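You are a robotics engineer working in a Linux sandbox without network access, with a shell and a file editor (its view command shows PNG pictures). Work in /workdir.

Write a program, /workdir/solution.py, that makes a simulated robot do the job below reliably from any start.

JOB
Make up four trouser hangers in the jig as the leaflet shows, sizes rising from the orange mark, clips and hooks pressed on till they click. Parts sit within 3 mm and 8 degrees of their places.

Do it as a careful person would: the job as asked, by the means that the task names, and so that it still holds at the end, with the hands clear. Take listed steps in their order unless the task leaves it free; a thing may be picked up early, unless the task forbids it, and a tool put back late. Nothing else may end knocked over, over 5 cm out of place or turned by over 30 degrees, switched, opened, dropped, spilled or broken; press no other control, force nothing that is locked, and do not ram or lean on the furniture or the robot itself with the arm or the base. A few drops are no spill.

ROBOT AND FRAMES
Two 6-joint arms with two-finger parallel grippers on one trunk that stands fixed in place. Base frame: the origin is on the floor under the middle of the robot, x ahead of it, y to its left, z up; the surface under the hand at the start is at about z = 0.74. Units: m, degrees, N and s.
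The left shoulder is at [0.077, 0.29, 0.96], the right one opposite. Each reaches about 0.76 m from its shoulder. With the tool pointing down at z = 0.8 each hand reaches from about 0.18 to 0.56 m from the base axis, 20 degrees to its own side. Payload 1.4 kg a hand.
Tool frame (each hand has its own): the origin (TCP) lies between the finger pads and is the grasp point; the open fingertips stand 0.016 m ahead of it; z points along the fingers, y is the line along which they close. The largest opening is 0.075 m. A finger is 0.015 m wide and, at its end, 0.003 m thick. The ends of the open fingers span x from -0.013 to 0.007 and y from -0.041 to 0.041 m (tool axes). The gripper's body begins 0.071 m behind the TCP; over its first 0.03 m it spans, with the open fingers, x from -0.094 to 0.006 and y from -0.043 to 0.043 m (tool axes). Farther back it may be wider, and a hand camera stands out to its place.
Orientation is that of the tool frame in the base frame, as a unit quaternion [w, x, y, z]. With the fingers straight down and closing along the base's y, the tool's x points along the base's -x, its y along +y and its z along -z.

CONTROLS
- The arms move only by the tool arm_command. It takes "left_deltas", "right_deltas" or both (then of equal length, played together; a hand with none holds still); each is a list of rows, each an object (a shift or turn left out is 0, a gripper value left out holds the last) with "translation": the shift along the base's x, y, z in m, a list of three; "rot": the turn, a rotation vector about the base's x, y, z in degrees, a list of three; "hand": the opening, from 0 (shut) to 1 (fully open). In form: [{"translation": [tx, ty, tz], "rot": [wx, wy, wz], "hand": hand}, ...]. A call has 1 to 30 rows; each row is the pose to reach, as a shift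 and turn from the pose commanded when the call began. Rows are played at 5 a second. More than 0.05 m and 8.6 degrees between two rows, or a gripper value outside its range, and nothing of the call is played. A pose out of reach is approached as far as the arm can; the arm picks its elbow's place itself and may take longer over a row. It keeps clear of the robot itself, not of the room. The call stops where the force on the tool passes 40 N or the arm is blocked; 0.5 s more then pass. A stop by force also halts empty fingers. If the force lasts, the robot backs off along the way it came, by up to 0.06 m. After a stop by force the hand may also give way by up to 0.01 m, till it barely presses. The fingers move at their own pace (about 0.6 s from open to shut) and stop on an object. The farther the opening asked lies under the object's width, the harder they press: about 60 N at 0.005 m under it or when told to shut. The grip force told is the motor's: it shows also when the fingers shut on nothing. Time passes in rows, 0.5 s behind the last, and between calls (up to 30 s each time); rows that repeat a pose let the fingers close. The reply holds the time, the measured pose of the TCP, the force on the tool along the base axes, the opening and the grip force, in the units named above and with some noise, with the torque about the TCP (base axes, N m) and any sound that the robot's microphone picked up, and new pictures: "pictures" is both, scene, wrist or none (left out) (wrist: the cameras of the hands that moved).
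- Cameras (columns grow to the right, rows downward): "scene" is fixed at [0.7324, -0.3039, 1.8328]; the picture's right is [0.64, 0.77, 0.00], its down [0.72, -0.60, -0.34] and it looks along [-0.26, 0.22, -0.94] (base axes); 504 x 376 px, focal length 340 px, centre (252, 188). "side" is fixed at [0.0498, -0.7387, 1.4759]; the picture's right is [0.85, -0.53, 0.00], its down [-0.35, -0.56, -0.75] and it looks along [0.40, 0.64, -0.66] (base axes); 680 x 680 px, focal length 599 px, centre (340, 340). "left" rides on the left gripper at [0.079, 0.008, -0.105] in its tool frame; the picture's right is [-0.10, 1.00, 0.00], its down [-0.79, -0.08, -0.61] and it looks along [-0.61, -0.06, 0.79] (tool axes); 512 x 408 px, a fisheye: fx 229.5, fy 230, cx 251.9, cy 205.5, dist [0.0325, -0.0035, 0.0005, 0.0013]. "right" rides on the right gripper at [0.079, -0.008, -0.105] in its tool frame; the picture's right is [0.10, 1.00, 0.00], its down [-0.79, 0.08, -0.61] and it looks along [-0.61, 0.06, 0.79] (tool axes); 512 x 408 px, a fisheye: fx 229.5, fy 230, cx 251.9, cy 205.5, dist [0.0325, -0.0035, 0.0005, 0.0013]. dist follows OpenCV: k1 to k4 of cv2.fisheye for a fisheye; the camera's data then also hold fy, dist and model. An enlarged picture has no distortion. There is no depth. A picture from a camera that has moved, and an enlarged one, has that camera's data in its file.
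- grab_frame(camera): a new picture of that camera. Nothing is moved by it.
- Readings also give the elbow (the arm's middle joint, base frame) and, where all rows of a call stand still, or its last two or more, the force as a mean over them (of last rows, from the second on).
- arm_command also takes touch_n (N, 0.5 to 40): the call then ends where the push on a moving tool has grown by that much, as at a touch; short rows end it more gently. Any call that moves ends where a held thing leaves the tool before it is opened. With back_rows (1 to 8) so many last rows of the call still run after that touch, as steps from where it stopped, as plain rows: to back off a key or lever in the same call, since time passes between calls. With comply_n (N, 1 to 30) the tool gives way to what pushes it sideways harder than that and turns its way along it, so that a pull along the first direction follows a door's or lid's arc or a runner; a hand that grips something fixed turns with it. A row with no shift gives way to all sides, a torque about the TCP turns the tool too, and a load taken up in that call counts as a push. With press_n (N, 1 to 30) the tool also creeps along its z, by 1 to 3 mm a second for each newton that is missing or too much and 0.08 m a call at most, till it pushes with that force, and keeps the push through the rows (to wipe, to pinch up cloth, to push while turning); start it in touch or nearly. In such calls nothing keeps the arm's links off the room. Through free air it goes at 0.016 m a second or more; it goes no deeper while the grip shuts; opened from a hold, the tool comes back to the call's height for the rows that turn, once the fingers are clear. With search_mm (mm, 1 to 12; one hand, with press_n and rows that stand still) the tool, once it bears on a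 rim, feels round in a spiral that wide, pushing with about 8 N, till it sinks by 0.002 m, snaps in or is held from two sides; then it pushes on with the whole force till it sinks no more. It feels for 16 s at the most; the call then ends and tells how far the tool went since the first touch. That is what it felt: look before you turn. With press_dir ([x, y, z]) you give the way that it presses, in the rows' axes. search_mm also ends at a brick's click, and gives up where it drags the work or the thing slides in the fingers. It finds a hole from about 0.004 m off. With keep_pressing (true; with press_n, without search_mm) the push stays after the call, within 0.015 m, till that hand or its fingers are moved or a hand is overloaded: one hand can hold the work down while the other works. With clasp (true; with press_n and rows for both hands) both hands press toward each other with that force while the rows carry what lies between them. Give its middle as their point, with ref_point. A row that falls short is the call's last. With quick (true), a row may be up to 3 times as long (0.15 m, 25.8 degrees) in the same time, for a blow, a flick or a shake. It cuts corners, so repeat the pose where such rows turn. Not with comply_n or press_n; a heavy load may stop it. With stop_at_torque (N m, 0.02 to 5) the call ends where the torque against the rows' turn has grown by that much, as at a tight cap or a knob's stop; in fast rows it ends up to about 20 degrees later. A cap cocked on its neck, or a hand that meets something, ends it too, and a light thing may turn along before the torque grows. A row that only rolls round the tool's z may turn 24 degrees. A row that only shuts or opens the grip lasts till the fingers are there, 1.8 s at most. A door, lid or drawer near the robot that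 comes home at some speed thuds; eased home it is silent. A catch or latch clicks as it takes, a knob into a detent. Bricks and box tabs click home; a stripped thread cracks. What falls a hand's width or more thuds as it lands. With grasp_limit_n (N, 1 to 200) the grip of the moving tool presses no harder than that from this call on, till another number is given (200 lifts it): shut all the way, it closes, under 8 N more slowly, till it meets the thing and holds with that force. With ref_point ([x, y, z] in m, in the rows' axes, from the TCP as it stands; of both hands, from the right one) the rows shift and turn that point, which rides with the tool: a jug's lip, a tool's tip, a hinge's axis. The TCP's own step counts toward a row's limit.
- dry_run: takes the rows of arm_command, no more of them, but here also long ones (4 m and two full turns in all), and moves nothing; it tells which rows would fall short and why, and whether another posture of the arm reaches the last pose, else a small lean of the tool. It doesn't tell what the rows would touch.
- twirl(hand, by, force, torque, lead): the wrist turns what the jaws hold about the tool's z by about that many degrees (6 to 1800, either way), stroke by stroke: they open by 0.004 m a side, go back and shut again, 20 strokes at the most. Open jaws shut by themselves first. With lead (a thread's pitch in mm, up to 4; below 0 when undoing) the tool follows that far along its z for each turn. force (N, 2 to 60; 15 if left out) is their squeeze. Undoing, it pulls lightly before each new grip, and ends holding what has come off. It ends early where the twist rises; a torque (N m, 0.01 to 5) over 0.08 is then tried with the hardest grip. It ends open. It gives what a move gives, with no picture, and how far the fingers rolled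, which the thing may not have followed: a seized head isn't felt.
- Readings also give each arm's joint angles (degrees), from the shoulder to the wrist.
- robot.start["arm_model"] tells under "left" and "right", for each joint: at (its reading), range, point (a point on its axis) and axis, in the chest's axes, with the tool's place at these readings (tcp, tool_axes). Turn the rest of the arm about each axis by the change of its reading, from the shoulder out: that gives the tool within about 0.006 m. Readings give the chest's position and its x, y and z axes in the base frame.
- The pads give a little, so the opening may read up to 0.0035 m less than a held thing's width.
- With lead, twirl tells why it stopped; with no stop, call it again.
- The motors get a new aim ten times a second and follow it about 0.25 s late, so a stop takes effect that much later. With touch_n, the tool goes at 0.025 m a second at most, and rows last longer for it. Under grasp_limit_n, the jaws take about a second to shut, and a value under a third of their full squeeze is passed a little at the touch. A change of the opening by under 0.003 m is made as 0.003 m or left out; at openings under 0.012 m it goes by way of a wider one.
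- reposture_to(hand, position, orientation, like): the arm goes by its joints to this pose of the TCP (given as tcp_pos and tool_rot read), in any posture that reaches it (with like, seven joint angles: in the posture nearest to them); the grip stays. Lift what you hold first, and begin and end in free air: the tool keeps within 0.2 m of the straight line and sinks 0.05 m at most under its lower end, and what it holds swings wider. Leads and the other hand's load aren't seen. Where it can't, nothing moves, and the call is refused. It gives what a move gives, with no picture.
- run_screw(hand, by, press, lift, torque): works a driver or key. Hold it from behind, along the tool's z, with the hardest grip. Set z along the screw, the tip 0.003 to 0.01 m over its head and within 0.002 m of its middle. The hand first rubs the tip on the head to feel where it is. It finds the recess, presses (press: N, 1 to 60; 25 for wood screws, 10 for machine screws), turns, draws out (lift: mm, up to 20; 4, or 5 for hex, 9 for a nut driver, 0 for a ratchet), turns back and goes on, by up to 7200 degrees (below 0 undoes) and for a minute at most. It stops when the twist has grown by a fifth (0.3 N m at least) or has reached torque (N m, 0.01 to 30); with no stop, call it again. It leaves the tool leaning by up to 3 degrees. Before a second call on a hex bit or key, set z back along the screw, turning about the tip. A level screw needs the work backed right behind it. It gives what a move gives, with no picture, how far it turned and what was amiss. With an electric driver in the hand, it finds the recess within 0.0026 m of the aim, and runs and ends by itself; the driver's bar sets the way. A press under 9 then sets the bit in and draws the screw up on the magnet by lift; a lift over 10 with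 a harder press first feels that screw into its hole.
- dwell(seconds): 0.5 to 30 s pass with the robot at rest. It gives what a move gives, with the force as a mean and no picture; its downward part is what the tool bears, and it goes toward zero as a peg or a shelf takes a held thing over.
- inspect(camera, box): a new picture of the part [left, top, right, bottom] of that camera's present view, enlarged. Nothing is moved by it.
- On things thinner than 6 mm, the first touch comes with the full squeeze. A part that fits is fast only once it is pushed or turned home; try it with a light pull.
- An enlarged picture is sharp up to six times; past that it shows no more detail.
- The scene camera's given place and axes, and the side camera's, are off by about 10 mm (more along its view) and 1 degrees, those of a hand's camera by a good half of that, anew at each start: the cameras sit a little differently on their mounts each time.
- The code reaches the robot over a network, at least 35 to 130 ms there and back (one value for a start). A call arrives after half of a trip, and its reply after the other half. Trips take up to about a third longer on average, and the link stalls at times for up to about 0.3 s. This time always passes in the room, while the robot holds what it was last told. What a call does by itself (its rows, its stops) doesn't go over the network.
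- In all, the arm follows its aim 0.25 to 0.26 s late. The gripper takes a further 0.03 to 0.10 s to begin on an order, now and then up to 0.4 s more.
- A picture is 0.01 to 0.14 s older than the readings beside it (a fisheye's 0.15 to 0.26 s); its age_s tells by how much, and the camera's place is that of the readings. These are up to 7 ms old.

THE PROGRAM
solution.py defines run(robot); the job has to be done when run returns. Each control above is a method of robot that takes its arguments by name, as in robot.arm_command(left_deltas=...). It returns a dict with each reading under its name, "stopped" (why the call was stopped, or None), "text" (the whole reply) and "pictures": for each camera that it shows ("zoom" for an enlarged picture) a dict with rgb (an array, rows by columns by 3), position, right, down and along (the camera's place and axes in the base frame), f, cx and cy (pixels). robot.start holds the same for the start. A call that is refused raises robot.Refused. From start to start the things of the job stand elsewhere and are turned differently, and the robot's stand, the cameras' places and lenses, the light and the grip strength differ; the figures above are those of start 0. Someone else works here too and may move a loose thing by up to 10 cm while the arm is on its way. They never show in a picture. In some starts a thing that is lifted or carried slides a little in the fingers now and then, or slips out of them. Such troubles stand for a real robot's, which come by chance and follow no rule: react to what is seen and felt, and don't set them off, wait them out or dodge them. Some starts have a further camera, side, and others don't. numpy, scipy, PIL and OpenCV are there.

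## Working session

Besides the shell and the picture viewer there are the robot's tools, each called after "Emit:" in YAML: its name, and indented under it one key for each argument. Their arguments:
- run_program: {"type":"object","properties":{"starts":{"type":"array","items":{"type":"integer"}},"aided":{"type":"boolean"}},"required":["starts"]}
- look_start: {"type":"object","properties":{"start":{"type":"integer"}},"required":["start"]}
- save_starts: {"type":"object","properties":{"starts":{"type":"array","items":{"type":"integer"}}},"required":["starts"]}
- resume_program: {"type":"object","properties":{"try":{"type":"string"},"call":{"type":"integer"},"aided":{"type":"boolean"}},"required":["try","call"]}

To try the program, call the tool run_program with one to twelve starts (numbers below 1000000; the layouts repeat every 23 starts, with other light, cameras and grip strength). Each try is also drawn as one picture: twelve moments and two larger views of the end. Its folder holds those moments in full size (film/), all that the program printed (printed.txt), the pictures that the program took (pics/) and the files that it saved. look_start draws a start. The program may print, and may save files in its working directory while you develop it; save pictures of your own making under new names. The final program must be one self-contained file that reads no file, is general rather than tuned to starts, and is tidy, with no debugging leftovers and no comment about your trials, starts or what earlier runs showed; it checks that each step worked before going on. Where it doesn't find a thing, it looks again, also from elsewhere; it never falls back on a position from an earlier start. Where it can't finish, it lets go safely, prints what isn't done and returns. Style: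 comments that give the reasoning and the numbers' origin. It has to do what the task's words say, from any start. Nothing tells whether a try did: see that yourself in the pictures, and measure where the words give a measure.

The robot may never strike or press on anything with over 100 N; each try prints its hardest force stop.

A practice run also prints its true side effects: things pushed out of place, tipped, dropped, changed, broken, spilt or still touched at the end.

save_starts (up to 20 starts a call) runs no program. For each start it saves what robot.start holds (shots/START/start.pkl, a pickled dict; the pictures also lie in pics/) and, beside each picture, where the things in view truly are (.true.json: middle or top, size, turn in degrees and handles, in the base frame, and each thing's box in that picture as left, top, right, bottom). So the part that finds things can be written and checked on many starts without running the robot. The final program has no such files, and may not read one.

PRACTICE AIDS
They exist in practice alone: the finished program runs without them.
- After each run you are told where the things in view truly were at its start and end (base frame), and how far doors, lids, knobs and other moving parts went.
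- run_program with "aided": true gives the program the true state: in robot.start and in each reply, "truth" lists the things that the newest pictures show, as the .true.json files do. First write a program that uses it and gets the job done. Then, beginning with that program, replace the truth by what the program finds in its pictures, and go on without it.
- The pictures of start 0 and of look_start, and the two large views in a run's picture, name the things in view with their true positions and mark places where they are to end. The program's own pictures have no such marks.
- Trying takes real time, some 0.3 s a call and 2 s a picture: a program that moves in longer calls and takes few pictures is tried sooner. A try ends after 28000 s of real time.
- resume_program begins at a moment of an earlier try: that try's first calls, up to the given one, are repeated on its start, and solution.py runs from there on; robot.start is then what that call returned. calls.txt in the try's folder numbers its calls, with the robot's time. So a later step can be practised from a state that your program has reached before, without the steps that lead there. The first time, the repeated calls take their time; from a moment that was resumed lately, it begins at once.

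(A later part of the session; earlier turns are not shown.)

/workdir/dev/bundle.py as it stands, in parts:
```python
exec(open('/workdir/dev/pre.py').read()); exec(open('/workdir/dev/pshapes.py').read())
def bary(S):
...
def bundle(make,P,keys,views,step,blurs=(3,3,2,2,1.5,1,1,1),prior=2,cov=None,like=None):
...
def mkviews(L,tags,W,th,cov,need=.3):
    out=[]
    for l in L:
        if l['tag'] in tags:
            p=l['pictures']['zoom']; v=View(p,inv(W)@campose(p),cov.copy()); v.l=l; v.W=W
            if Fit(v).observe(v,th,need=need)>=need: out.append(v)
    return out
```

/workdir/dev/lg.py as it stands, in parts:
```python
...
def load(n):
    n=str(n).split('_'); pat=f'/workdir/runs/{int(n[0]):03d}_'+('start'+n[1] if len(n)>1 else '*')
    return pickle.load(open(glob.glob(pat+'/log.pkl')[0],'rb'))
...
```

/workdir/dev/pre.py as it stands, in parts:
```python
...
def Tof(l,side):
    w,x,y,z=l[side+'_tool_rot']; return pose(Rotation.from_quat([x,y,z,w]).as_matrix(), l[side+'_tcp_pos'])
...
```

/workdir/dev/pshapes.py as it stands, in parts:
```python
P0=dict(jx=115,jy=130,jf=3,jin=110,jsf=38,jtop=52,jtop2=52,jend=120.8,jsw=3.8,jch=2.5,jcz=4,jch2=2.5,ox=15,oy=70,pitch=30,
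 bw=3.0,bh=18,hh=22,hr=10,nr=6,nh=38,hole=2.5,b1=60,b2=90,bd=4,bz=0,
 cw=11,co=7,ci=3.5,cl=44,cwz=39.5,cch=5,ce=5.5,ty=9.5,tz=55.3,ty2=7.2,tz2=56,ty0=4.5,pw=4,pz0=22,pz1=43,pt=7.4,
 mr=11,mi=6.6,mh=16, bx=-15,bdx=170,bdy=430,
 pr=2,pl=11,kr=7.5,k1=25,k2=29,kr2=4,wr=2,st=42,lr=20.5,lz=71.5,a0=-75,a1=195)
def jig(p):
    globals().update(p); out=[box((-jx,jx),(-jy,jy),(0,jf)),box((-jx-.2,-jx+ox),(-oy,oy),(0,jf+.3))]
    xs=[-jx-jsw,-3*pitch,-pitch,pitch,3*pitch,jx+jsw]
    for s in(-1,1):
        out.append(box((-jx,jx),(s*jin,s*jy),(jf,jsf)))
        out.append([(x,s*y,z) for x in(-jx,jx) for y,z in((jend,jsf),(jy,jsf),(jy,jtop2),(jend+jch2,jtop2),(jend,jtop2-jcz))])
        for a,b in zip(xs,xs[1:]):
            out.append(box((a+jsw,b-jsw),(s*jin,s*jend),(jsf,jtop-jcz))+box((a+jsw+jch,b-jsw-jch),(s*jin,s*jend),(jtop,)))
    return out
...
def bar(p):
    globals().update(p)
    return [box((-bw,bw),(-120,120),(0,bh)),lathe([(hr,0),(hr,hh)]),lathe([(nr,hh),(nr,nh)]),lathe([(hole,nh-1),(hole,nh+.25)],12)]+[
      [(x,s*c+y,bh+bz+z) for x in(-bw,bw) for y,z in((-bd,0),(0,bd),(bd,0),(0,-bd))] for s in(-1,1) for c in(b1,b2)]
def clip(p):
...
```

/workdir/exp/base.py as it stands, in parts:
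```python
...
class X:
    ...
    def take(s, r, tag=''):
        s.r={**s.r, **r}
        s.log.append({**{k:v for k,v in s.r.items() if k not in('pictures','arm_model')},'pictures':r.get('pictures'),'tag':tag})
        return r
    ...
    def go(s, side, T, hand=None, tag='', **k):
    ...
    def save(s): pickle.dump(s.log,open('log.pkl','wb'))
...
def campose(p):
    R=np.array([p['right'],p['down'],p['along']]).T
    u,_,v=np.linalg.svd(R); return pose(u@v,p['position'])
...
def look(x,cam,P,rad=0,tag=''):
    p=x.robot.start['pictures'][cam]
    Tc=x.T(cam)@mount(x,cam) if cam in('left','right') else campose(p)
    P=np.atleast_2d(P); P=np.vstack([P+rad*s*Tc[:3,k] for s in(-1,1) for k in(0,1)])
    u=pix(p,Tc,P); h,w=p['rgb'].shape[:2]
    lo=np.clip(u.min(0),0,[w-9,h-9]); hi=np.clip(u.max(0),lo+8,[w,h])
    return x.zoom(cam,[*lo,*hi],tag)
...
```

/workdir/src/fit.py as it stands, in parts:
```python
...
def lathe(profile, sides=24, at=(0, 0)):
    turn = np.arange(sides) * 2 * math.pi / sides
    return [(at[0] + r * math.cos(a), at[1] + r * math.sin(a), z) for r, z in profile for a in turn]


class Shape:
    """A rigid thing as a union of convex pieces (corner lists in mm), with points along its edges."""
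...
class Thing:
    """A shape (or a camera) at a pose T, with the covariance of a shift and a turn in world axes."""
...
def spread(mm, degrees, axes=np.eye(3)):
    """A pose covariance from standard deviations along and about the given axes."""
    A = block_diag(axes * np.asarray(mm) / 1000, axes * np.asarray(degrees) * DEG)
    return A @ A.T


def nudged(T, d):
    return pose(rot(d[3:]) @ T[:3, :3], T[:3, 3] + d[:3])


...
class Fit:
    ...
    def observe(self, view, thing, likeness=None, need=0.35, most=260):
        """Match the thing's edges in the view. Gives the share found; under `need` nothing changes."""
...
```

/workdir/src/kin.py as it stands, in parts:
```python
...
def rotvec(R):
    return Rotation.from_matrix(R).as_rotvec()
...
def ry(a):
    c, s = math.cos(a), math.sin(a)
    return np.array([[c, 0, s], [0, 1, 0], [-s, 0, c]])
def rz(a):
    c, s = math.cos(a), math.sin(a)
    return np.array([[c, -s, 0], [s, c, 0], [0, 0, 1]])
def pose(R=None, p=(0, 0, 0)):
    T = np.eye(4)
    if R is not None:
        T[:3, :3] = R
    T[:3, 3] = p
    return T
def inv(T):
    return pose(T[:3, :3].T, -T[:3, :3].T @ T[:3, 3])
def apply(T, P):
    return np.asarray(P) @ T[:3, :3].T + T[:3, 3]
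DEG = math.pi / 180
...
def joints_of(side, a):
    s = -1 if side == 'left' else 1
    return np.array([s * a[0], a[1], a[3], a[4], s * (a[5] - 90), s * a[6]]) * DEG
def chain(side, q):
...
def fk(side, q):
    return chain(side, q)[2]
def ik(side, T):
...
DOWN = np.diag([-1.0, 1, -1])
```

View /workdir/view/a.png

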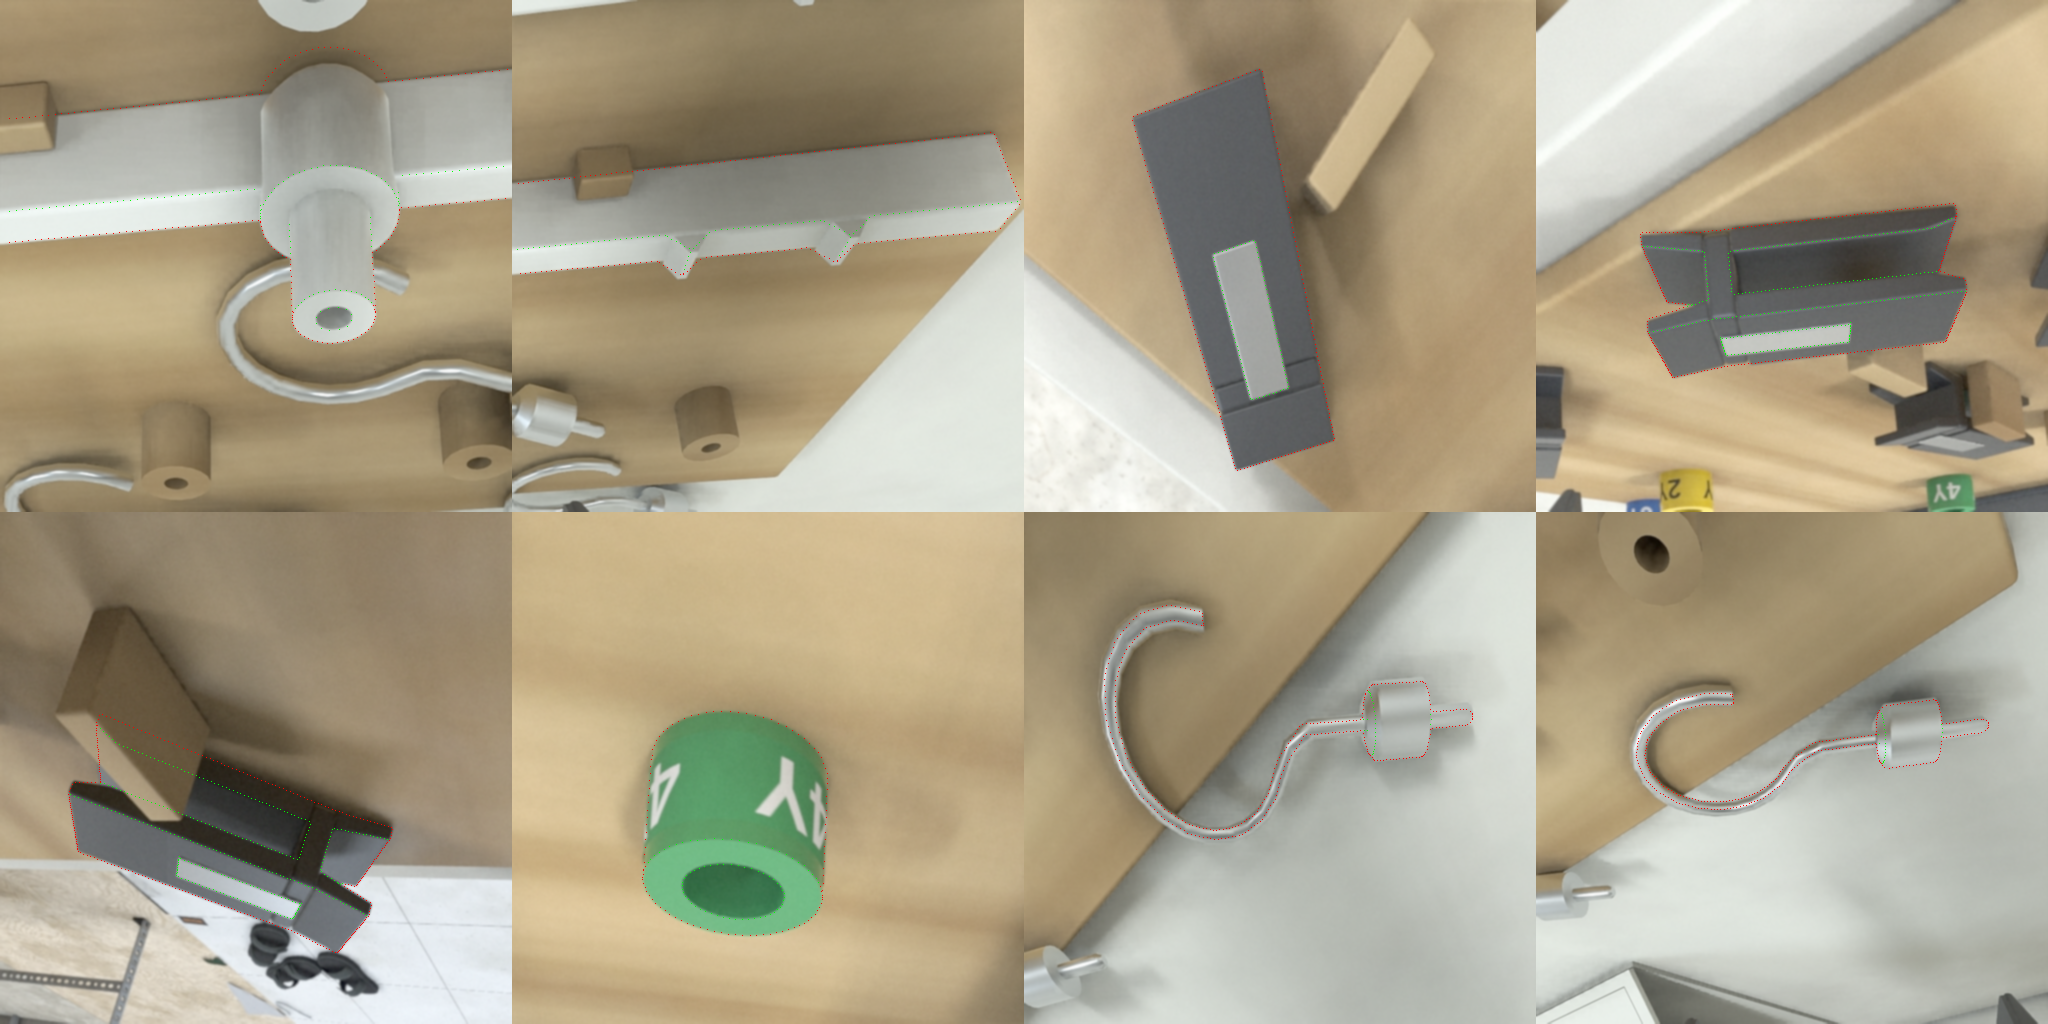

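```bash
cd /workdir; python3 - <<'E'
s=open('dev/pshapes.py').read()
s=s.replace("lathe([(hr,0),(hr,hh)])","lathe([(hr,h0),(hr,hh)])").replace("((-bd,0),(0,bd),(bd,0),(0,-bd))","((-bd,0),(-be,bt2),(be,bt2),(bd,0))").replace("bh+bz+z","bh+z")
s=s.replace("def jig(p):","P0.update(h0=3,be=.5,bt2=5,bd=3,b1=64.5,b2=92,hh=21.5,jf=4,jsf=41,jsw=3.85,jch=2,jch2=2,jcz=3.4,ox=14,co=8.1,ci=4,cl=45,cwz=41,cch=4.4,ce=6,ty=9.5,tz=55.5,ty2=6.9,ty0=4.6,pz0=20,pz1=44,pt=8.7,mi=6.4,bx=-19.6,pl=12,k1=26,k2=29.5,st=45,lr=20.3,lz=71.7,a0=-71,a1=199)\ndef jig(p):")
open('dev/pshapes.py','w').write(s)
E
cat > dev/t3.py <<'E'
exec(open('dev/bundle.py').read())
from scipy.optimize import least_squares
P=dict(P0)
th=Thing(Shape(bar(P),1),np.eye(4)); V=mkviews(load('6'),('bar',),pose(None,[.391,.205,.749]),th,spread(7,1.5),.2)
for k in range(2):
    for v in V: v.cov=spread(3,1); v.q=Fit(v).observe(v,th,need=.1)
V=[v for v in V if v.q>.55]; print(len(V))
bundle(bar,P,'bw bh hh h0 nr hole b1 b2 bd bt2'.split(),V,.5,(5,4,3,3,2,2,1.5,1.5))
J=Thing(Shape(jig(P),2),np.eye(4)); W=pose(None,[.376,-.085,.749])
def grav(side,q):
    p,a,T=chain(side,q)
    ms=[(1.47,(p[1]+p[2])/2,1),(.98,(p[2]+p[3])/2,2),(.47,(p[3]+p[4])/2,3),(.4,apply(T,[-.044,0,-.16]),4),(.7,apply(T,[-.044,0,-.085]),5)]
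    return np.array([sum(np.cross(c-p[j],[0,0,-9.81*m])@a[j] for m,c,k in ms if k>=j) for j in range(6)])
for n in ('5_7','5_30'):
  L=load(n); V=mkviews(L,('view',),W,J,spread(8,2.5),.55)
  for side in('left','right'):
    D=[]
    for v in V:
        if v.l['cam']!=side: continue
        i=[k for k,l in enumerate(L) if l is v.l][0]; T=Tof(v.l,side); q=ik(side,T); M=inv(T)@campose(v.l['pictures']['zoom'])
        D.append((q,np.sign(q-joints_of(side,L[i-2][side+'_joint angles'])),grav(side,q),W@v.T,np.linalg.cholesky(np.linalg.inv(v.cov+spread(.3,.05))).T,M))
    def res(x,use,raw=False):
        r=[]
        for q,d,g,Tc,Wt,M in D:
            dq=x[6:12]+use[0]*x[12:18]*g+use[1]*x[18:24]*np.tanh(g/.05)+use[2]*x[24:30]*d
            Tt=nudged(np.eye(4),np.r_[x[30:33]/1000,x[33:36]*DEG*use[3]])@fk(side,q+dq*DEG); Mx=nudged(M,np.r_[x[:3]/1000,x[3:6]*DEG]); T=Tt@Mx
            e=np.r_[T[:3,3]-Tc[:3,3],rotvec(T[:3,:3]@Tc[:3,:3].T)]
            r.append(np.r_[(Tt[:3,3]-(Tc@inv(Mx))[:3,3])*1000,e[3:]/DEG] if raw else Wt@e)
        return np.array(r) if raw else np.r_[np.ravel(r),x/np.array([4]*3+[.5]*3+[1.5]*6+[.5]*6+[1]*12+[3,3,.5,.5,.5,.5])]
    print(n,side,len(D))
    for use in((0,0,0,0),(1,0,0,0),(1,1,0,0),(1,1,1,0),(1,1,1,1)):
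        s=least_squares(res,np.zeros(36),args=(use,)); print(use,round(2*s.cost),res(s.x,use,True).std(0).round(2))
        if use==(1,1,1,0): X=s.x.reshape(6,6).round(2)
    print(X)
E
python3 dev/t3.py
```

```text
4
bar q 0.79 bw=2.76 bh=18.11 hh=21.20 h0=3.69 nr=5.81 hole=2.57 b1=67.42 b2=93.10 bd=3.39 bt2=4.87
5_7 left 20
(0, 0, 0, 0) 304 [0.66 0.71 0.85 0.12 0.22 0.14]
(1, 0, 0, 0) 239 [0.57 0.61 0.77 0.1  0.15 0.13]
(1, 1, 0, 0) 215 [0.58 0.62 0.79 0.1  0.13 0.13]
(1, 1, 1, 0) 188 [0.57 0.58 0.76 0.1  0.11 0.11]
(1, 1, 1, 1) 96 [0.53 0.59 0.42 0.07 0.1  0.09]
[[ -2.35  -0.31   2.67   0.01   0.21   0.39]
 [  0.59  -0.61  -0.27  -2.16   1.94   3.56]
 [  0.     0.06   0.2    0.12   0.11  -0.  ]
 [ -0.    -0.27  -0.12  -0.06   0.22  -0.  ]
 [ -0.05  -0.04  -0.03  -0.01  -0.01  -0.06]
 [-10.49  -1.05   0.03   0.     0.     0.  ]]
5_7 right 22
(0, 0, 0, 0) 171 [0.76 0.75 0.62 0.18 0.18 0.1 ]
(1, 0, 0, 0) 127 [0.68 0.76 0.48 0.19 0.16 0.1 ]
(1, 1, 0, 0) 123 [0.65 0.75 0.49 0.19 0.16 0.1 ]
(1, 1, 1, 0) 96 [0.61 0.66 0.44 0.17 0.15 0.06]
(1, 1, 1, 1) 68 [0.52 0.61 0.27 0.13 0.13 0.07]
[[ 7.22 -2.38 -8.4   0.5  -0.25  0.14]
 [-0.58 -0.21  0.4  -0.5  -1.49  0.57]
 [ 0.    0.05 -0.09  0.33  0.44 -0.  ]
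 [-0.   -0.09  0.18  0.06 -0.04  0.  ]
 [-0.04 -0.03  0.   -0.01 -0.   -0.06]
 [-6.49 -1.72 -0.32  0.    0.    0.  ]]
5_30 left 22
(0, 0, 0, 0) 268 [0.65 0.67 0.83 0.11 0.21 0.09]
(1, 0, 0, 0) 201 [0.51 0.59 0.77 0.1  0.14 0.09]
(1, 1, 0, 0) 194 [0.53 0.59 0.78 0.1  0.13 0.09]
(1, 1, 1, 0) 186 [0.52 0.59 0.78 0.1  0.12 0.09]
(1, 1, 1, 1) 89 [0.43 0.56 0.34 0.07 0.08 0.08]
[[ -4.67  -2.96  -1.07   1.03   0.48   0.47]
 [  0.61  -0.67   0.19  -2.26   1.9    3.41]
 [ -0.     0.06   0.09   0.35   0.36   0.  ]
 [ -0.    -0.3    0.09  -0.05   0.08  -0.  ]
 [ -0.02   0.03   0.01   0.01  -0.02  -0.03]
 [-10.78  -2.17   0.02   0.     0.     0.  ]]
5_30 right 20
(0, 0, 0, 0) 181 [0.83 0.71 0.78 0.17 0.19 0.1 ]
(1, 0, 0, 0) 127 [0.8  0.69 0.59 0.19 0.18 0.09]
(1, 1, 0, 0) 113 [0.67 0.68 0.61 0.18 0.17 0.09]
(1, 1, 1, 0) 100 [0.64 0.62 0.57 0.16 0.16 0.08]
(1, 1, 1, 1) 67 [0.48 0.62 0.39 0.14 0.13 0.08]
[[ 5.64  1.15  2.82 -0.62 -0.11 -0.06]
 [-0.62 -0.33  0.28 -0.77 -1.46  0.01]
 [-0.    0.05  0.01  0.11 -0.28  0.  ]
 [ 0.   -0.15  0.12  0.16  0.01  0.  ]
 [-0.04 -0.02  0.01 -0.   -0.04 -0.04]
 [-5.68 -0.04 -0.27  0.    0.    0.  ]]
```

```bash
cd /workdir
cat > exp/e4.py <<'E'
def run(robot):
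    x=X(robot); s='left'
    x.go('right',pose(rz(-1.2)@DOWN,[.16,-.58,1.0]))
    def cmd(Ts,tag,**k):
        nonlocal C
        rows=[{'translation':(t[:3,3]-C[:3,3]).tolist(),'rot':(rotvec(t[:3,:3]@C[:3,:3].T)/DEG).tolist()} for t in Ts]
        x.rows(s,rows,tag,**k); C=Ts[-1]; x.log[-1]['C']=C
    R=ry(-40*DEG)@DOWN
    x.go(s,pose(R,[.45,-.06,.95]),hand=0); x.go(s,pose(R,[.45,-.06,.80]),hand=0)
    C=x.T(s); q0=ik(s,C)
    for d in [*np.arange(1,9),*np.arange(7,-9,-1),*np.arange(-7,1),10,0,-10,0,30,0,-30,0]:
        cmd([fk(s,q0+d*.15*DEG*np.array([1,1,-1,1,1,1]))],'dead')
    cmd([C]*3,'dead')
    look(x,s,[.47,-.085,.77],.12,'pic')
    for z in (.78,.77,.765,.76,.755,.75,.745,.74,.735,.74,.75,.76,.77,.78):
        cmd([pose(R,[.45,-.06,z])]*3,'press')
        if x.r['stopped']: break
        if z==.74: look(x,s,[.47,-.085,.77],.12,'pic')
    x.go(s,pose(R,[.45,-.06,.785]),tag='t')
    x.rows(s,[{'translation':[0,0,-.002*k]} for k in range(1,21)],'t',touch_n=4)
    x.rows(s,[{}]*3,'t')
    x.rows(s,[{'translation':[0,0,.01]}]*3,'t')
    x.rows(s,[{}]*20,'t',press_n=25,press_dir=[0,0,-1])
    x.rows(s,[{}]*3,'t')
    x.rows(s,[{'translation':[0,0,.01]}]*3,'t')
    x.rows(s,[{}]*20,'t',press_n=25,press_dir=[0,0,-1],keep_pressing=True)
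    look(x,s,[.47,-.085,.77],.12,'pic')
    x.rows(s,[{'translation':[0,0,.04]}]*3,'t')
    for r in np.arange(.5,.64,.01):
        T=pose(R,[r,-.06,.82]); q=ik(s,T); r=x.take(robot.dry_run(left_deltas=[{'translation':(T[:3,3]-x.T(s)[:3,3]).tolist()}]),'dry'); x.log[-1]['q']=q
    x.save()
E
cat src/kin.py exp/base.py exp/e4.py > solution.py
```

```text
(no output)
```

Emit:
run_program:
  starts: [30]
  aided: true

```text
start 30: the program ran to its end; ended at 77 s after 86 calls; force stops 0; side effects: none; picture: runs/007_start30/film.png
truly, at the start (base frame, m): hanger bar middle [0.235, 0.205, 0.768], turned -90.0 degrees; yellow size marker middle [0.468, -0.387, 0.757], turned -118.0 degrees; hanger bar middle [0.287, 0.205, 0.768], turned -90.0 degrees; green size marker middle [0.401, -0.275, 0.757], turned -13.0 degrees; hanger bar middle [0.339, 0.205, 0.768], turned -90.0 degrees; blue size marker middle [0.522, -0.361, 0.757], turned 99.0 degrees; hanger bar middle [0.391, 0.205, 0.768], turned -90.0 degrees; red size marker middle [0.196, -0.283, 0.757], turned 154.0 degrees; trouser clip middle [0.198, -0.052, 0.757], turned -82.0 degrees; trouser clip middle [0.181, -0.355, 0.755], turned -41.0 degrees; swivel hook middle [0.53, -0.011, 0.752], turned 41.0 degrees; trouser clip middle [0.54, -0.172, 0.755], turned -45.0 degrees; trouser clip middle [0.43, -0.488, 0.758], turned -59.0 degrees; swivel hook middle [0.538, 0.288, 0.749], turned -33.0 degrees; trouser clip middle [0.324, -0.493, 0.758], turned 54.0 degrees; trouser clip middle [0.547, -0.258, 0.749], turned 172.0 degrees
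truly, at the end (base frame, m): hanger bar middle [0.235, 0.205, 0.768], turned -90.0 degrees; yellow size marker middle [0.468, -0.387, 0.757], turned -118.0 degrees; hanger bar middle [0.287, 0.205, 0.768], turned -90.0 degrees; green size marker middle [0.401, -0.275, 0.757], turned -13.0 degrees; hanger bar middle [0.339, 0.205, 0.768], turned -90.0 degrees; blue size marker middle [0.522, -0.361, 0.757], turned 99.0 degrees; hanger bar middle [0.391, 0.205, 0.768], turned -90.0 degrees; red size marker middle [0.196, -0.283, 0.757], turned 154.0 degrees; trouser clip middle [0.199, -0.052, 0.757], turned -82.0 degrees; trouser clip middle [0.181, -0.355, 0.755], turned -41.0 degrees; swivel hook middle [0.53, -0.011, 0.752], turned 41.0 degrees; trouser clip middle [0.54, -0.172, 0.755], turned -44.0 degrees; trouser clip middle [0.431, -0.488, 0.758], turned -59.0 degrees; swivel hook middle [0.538, 0.288, 0.749], turned -33.0 degrees; trouser clip middle [0.324, -0.493, 0.758], turned 54.0 degrees; trouser clip middle [0.547, -0.258, 0.749], turned 172.0 degrees
```

```bash
cd /workdir; python3 - <<'E'
exec(open('dev/bundle.py').read())
np.set_printoptions(precision=2)
L=load('7'); s='left'
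D=[l for l in L if l['tag']=='dead']; q0=ik(s,D[-1]['C'])
for i,l in enumerate(D):
    if i in(3,7,8,9,10,11,12,13,14,17,23,26,31) or i>31: print(((ik(s,l['C'])-q0)/DEG)[0].round(2),(ik(s,l['C'])-ik(s,Tof(l,s)))/DEG,l['left_wrist_force'])
for l in L:
    if l['tag']=='press':
        q=ik(s,Tof(l,s)); p,a,T=chain(s,q); tau=np.cross(a,T[:3,3]-p)@l['left_mean force']+a@l['left_wrist_torque']
        print(l['C'][2,3],l['left_tcp_pos'],l['left_mean force'],(ik(s,l['C'])-q)/DEG,tau)
    if l['tag']=='t': print(l['time_s'],l['left_tcp_pos'],rotvec(Tof(l,s)[:3,:3]@(ry(-40*DEG)@DOWN).T)/DEG,l['left_wrist_force'],l['stopped'],[t for t in l['text'].split('\n') if not t.startswith(('left','right','chest','time'))])
for l in [l for l in L if l['tag']=='dry'][6:12]: print(None if l['q'] is None else (l['q'][2]/DEG).round(),l['text'][:150])
J=Thing(Shape(jig(P0),2),np.eye(4)); W=pose(None,[.382,-.085,.749])
for v in mkviews(L,('pic',),W,J,spread(8,2.5),.2):
    T=Tof(v.l,s); M=inv(T)@campose(v.l['pictures']['zoom']); Tt=W@v.T@inv(M); print(v.l['left_wrist_force'],(Tt[:3,3]-T[:3,3])*1000,rotvec(Tt[:3,:3]@T[:3,:3].T)/DEG)
E
```

```text
0.6 [ 0.02 -0.06 -0.3   0.26  0.04  0.12] [-1.4, 2.4, 0.1]
1.2 [ 0.17 -0.18  0.15 -0.12  0.2   0.19] [-0.2, 0.6, 0.3]
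1.05 [ 0.02 -0.33  0.3  -0.27  0.05  0.04] [-0.6, 0.8, 0.9]
0.9 [ 0.03 -0.46  0.35 -0.42 -0.02  0.05] [-0.3, 1.0, 1.1]
0.75 [-0.01 -0.36 -0.09  0.06 -0.15 -0.07] [0.5, -1.3, -0.7]
0.6 [-0.1  -0.27 -0.15 -0.04 -0.38 -0.28] [0.5, 0.1, -0.4]
0.45 [-0.04 -0.23 -0.32 -0.02 -0.18  0.04] [-0.4, -0.9, -0.5]
0.3 [-0.03 -0.34 -0.06 -0.02 -0.24 -0.05] [1.3, -1.5, -0.6]
0.15 [-0.02 -0.32 -0.01 -0.21 -0.25 -0.09] [0.7, -0.7, 0.0]
-0.3 [ 0.02 -0.39  0.18 -0.38 -0.16 -0.06] [-0.1, -1.0, -0.5]
-1.2 [-0.04 -0.36 -0.01 -0.11 -0.24  0.1 ] [0.9, -0.8, 0.0]
-0.75 [ 0.11 -0.2  -0.04 -0.16  0.24  0.35] [-0.6, 1.2, 0.5]
0.0 [ 0.15 -0.31  0.4  -0.49  0.41  0.51] [0.0, 0.5, -0.8]
1.5 [ 0.08 -0.14 -0.17  0.11  0.26  0.38] [0.0, 1.3, -0.4]
0.0 [ 0.02 -0.32 -0.34  0.29 -0.18 -0.32] [1.2, 0.2, -0.5]
-1.5 [ 0.04 -0.24 -0.45  0.24 -0.09 -0.04] [1.0, -2.0, -0.6]
0.0 [ 0.09 -0.17 -0.02 -0.18 -0.01  0.31] [-0.3, -0.1, 0.7]
4.5 [ 0.01 -0.1   0.11 -0.3   0.18  0.26] [-0.1, -0.1, -0.1]
0.0 [-0.07 -0.32  0.01 -0.26 -0.21  0.14] [1.7, -2.3, -0.9]
-4.5 [-0.07 -0.31 -0.53  0.48 -0.09 -0.4 ] [1.8, -1.6, -0.7]
0.0 [ 0.03 -0.18 -0.37  0.31  0.24  0.27] [-1.4, 2.3, 0.6]
0.0 [-0.01 -0.13 -0.4   0.32  0.22  0.23] [-0.5, 0.3, 0.5]
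0.78 [0.449, -0.0583, 0.7787] [-0.34, 0.58, 0.58] [-0.01 -0.05 -0.08 -0.36  0.14  0.32] [ 0.11 -0.15  0.07  0.12 -0.04  0.01]
0.77 [0.4494, -0.0588, 0.7693] [-0.52, 0.45, 1.95] [-0.01 -0.01 -0.07 -0.24  0.14  0.28] [-0.04 -0.84 -0.33  0.   -0.07  0.04]
0.765 [0.4505, -0.0587, 0.7681] [-3.27, 2.66, 7.07] [ 0.11  0.26  0.21 -0.64  0.76 -0.18] [-0.12 -2.78 -0.63  0.33 -0.37  0.12]
0.76 [0.4517, -0.0585, 0.767] [-5.4, 2.72, 11.91] [ 0.24  0.64  0.19 -0.72  1.58 -0.23] [-0.86 -4.94 -1.54  0.25 -0.4   0.12]
0.755 [0.4542, -0.06, 0.7662] [-7.87, 3.45, 17.19] [ 0.31  0.85  0.55 -0.68  2.08 -0.48] [-1.46 -7.21 -2.34  0.28 -0.55  0.18]
0.75 [0.4562, -0.0614, 0.7651] [-8.84, 3.51, 21.69] [ 0.45  1.11  0.66 -0.44  2.82 -0.35] [-1.8  -9.46 -3.53 -0.06 -0.75  0.17]
0.745 [0.4589, -0.063, 0.7643] [-11.46, 5.17, 25.66] [ 0.49  1.33  0.94 -0.28  3.26 -0.53] [ -2.1  -10.97  -3.72   0.17  -0.91   0.23]
0.74 [0.463, -0.0652, 0.763] [-12.43, 4.73, 28.73] [ 0.43  1.66  0.51  1.38  3.6  -0.93] [ -2.59 -12.6   -4.64  -0.23  -1.02   0.19]
0.735 [0.4776, -0.0776, 0.763] [-0.17, 0.65, 14.37] [ 0.15  0.97  0.73  6.91  3.76 -0.36] [ 0.18 -7.68 -4.45 -1.56 -0.89  0.04]
0.74 [0.4759, -0.0763, 0.7641] [0.11, -0.55, 12.49] [ 0.13  0.67  0.59  6.83  3.55 -0.38] [-0.22 -6.9  -4.26 -1.59 -0.63 -0.05]
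0.75 [0.4682, -0.0713, 0.766] [0.32, -0.58, 9.05] [ 0.14  0.41  0.37  4.82  2.71 -0.08] [-0.14 -5.   -3.16 -1.17 -0.46 -0.05]
0.76 [0.4618, -0.0693, 0.7681] [1.73, -0.96, 3.33] [ 0.2  -0.03  0.16  3.84  1.66  0.06] [ 0.26 -2.17 -1.76 -0.8  -0.24 -0.08]
0.77 [0.4537, -0.0626, 0.77] [0.56, -0.46, 0.47] [ 0.01 -0.44  0.43  0.87  0.44  0.14] [ 0.02 -0.45 -0.46 -0.27 -0.05 -0.04]
0.78 [0.4496, -0.0594, 0.7768] [0.29, -0.01, -0.93] [ 0.07 -0.53  0.31 -0.24  0.28  0.12] [ 0.14  0.46  0.23  0.06 -0.02 -0.01]
57.9 [0.4497, -0.0601, 0.7857] [ 0.07 -0.24  0.15] [0.3, -0.9, 0.9] None []
60.7 [0.4498, -0.0603, 0.7696] [-0.08 -0.35  0.22] [-1.0, 0.3, 0.1] stopped in row 11 (left hand): the force on the tool changed by as much as was asked; the commanded pose now lies on the row's line, as far along as the tool got ["stopped in row 11 (left hand): the force on the tool changed by as much as was asked; the commanded pose now lies on the row's line, as far along as the tool got"]
61.9 [0.4498, -0.0612, 0.7697] [-0.04 -0.35  0.11] [-0.3, 0.4, -0.8] None []
63.0 [0.4483, -0.0606, 0.7767] [ 0.11 -0.13  0.04] [-0.8, -0.4, -0.1] None []
67.6 [0.4609, -0.067, 0.7642] [-0.48 -4.05  0.31] [-11.0, 3.2, 25.9] None []
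68.8 [0.4609, -0.067, 0.7642] [-0.37 -4.2   0.35] [-10.7, 4.8, 25.8] None []
69.9 [0.4612, -0.0675, 0.7663] [-0.95 -3.79  0.26] [-3.7, 1.7, 12.0] None []
74.5 [0.4622, -0.0675, 0.7636] [-0.52 -4.56  0.42] [-11.1, 3.7, 25.7] None []
75.7 [0.4497, -0.0597, 0.7788] [ 0.48 -0.13 -0.31] [-0.5, -0.6, -0.2] None []
38.0 every row is in reach
29.0 every row is in reach
None every row is in reach
None left hand would fall short: row 1 (row 1: the arm is stretched; short by 0.012 m and 0.0 degrees; no clear posture reaches the last pose from here; it
None left hand would fall short: row 1 (row 1: the arm is stretched; short by 0.024 m and 0.0 degrees; no clear posture reaches the last pose from here; it
None left hand would fall short: row 1 (row 1: the arm is stretched; short by 0.033 m and 0.0 degrees; no clear posture reaches the last pose from here; it
[-0.5, 0.3, 0.5] [ 0.37 -8.52  1.52] [-0.18 -0.26 -3.36]
[-11.8, 4.9, 27.9] [  0.32 -10.33   7.85] [-0.33 -0.52 -3.96]
[0.3, -0.6, 12.0] [  1.44 -14.6    6.23] [-0.86  0.44 -1.  ]
[-11.1, 3.7, 25.7] [ 0.01 -9.86  7.04] [-0.28 -0.54 -3.94]
```

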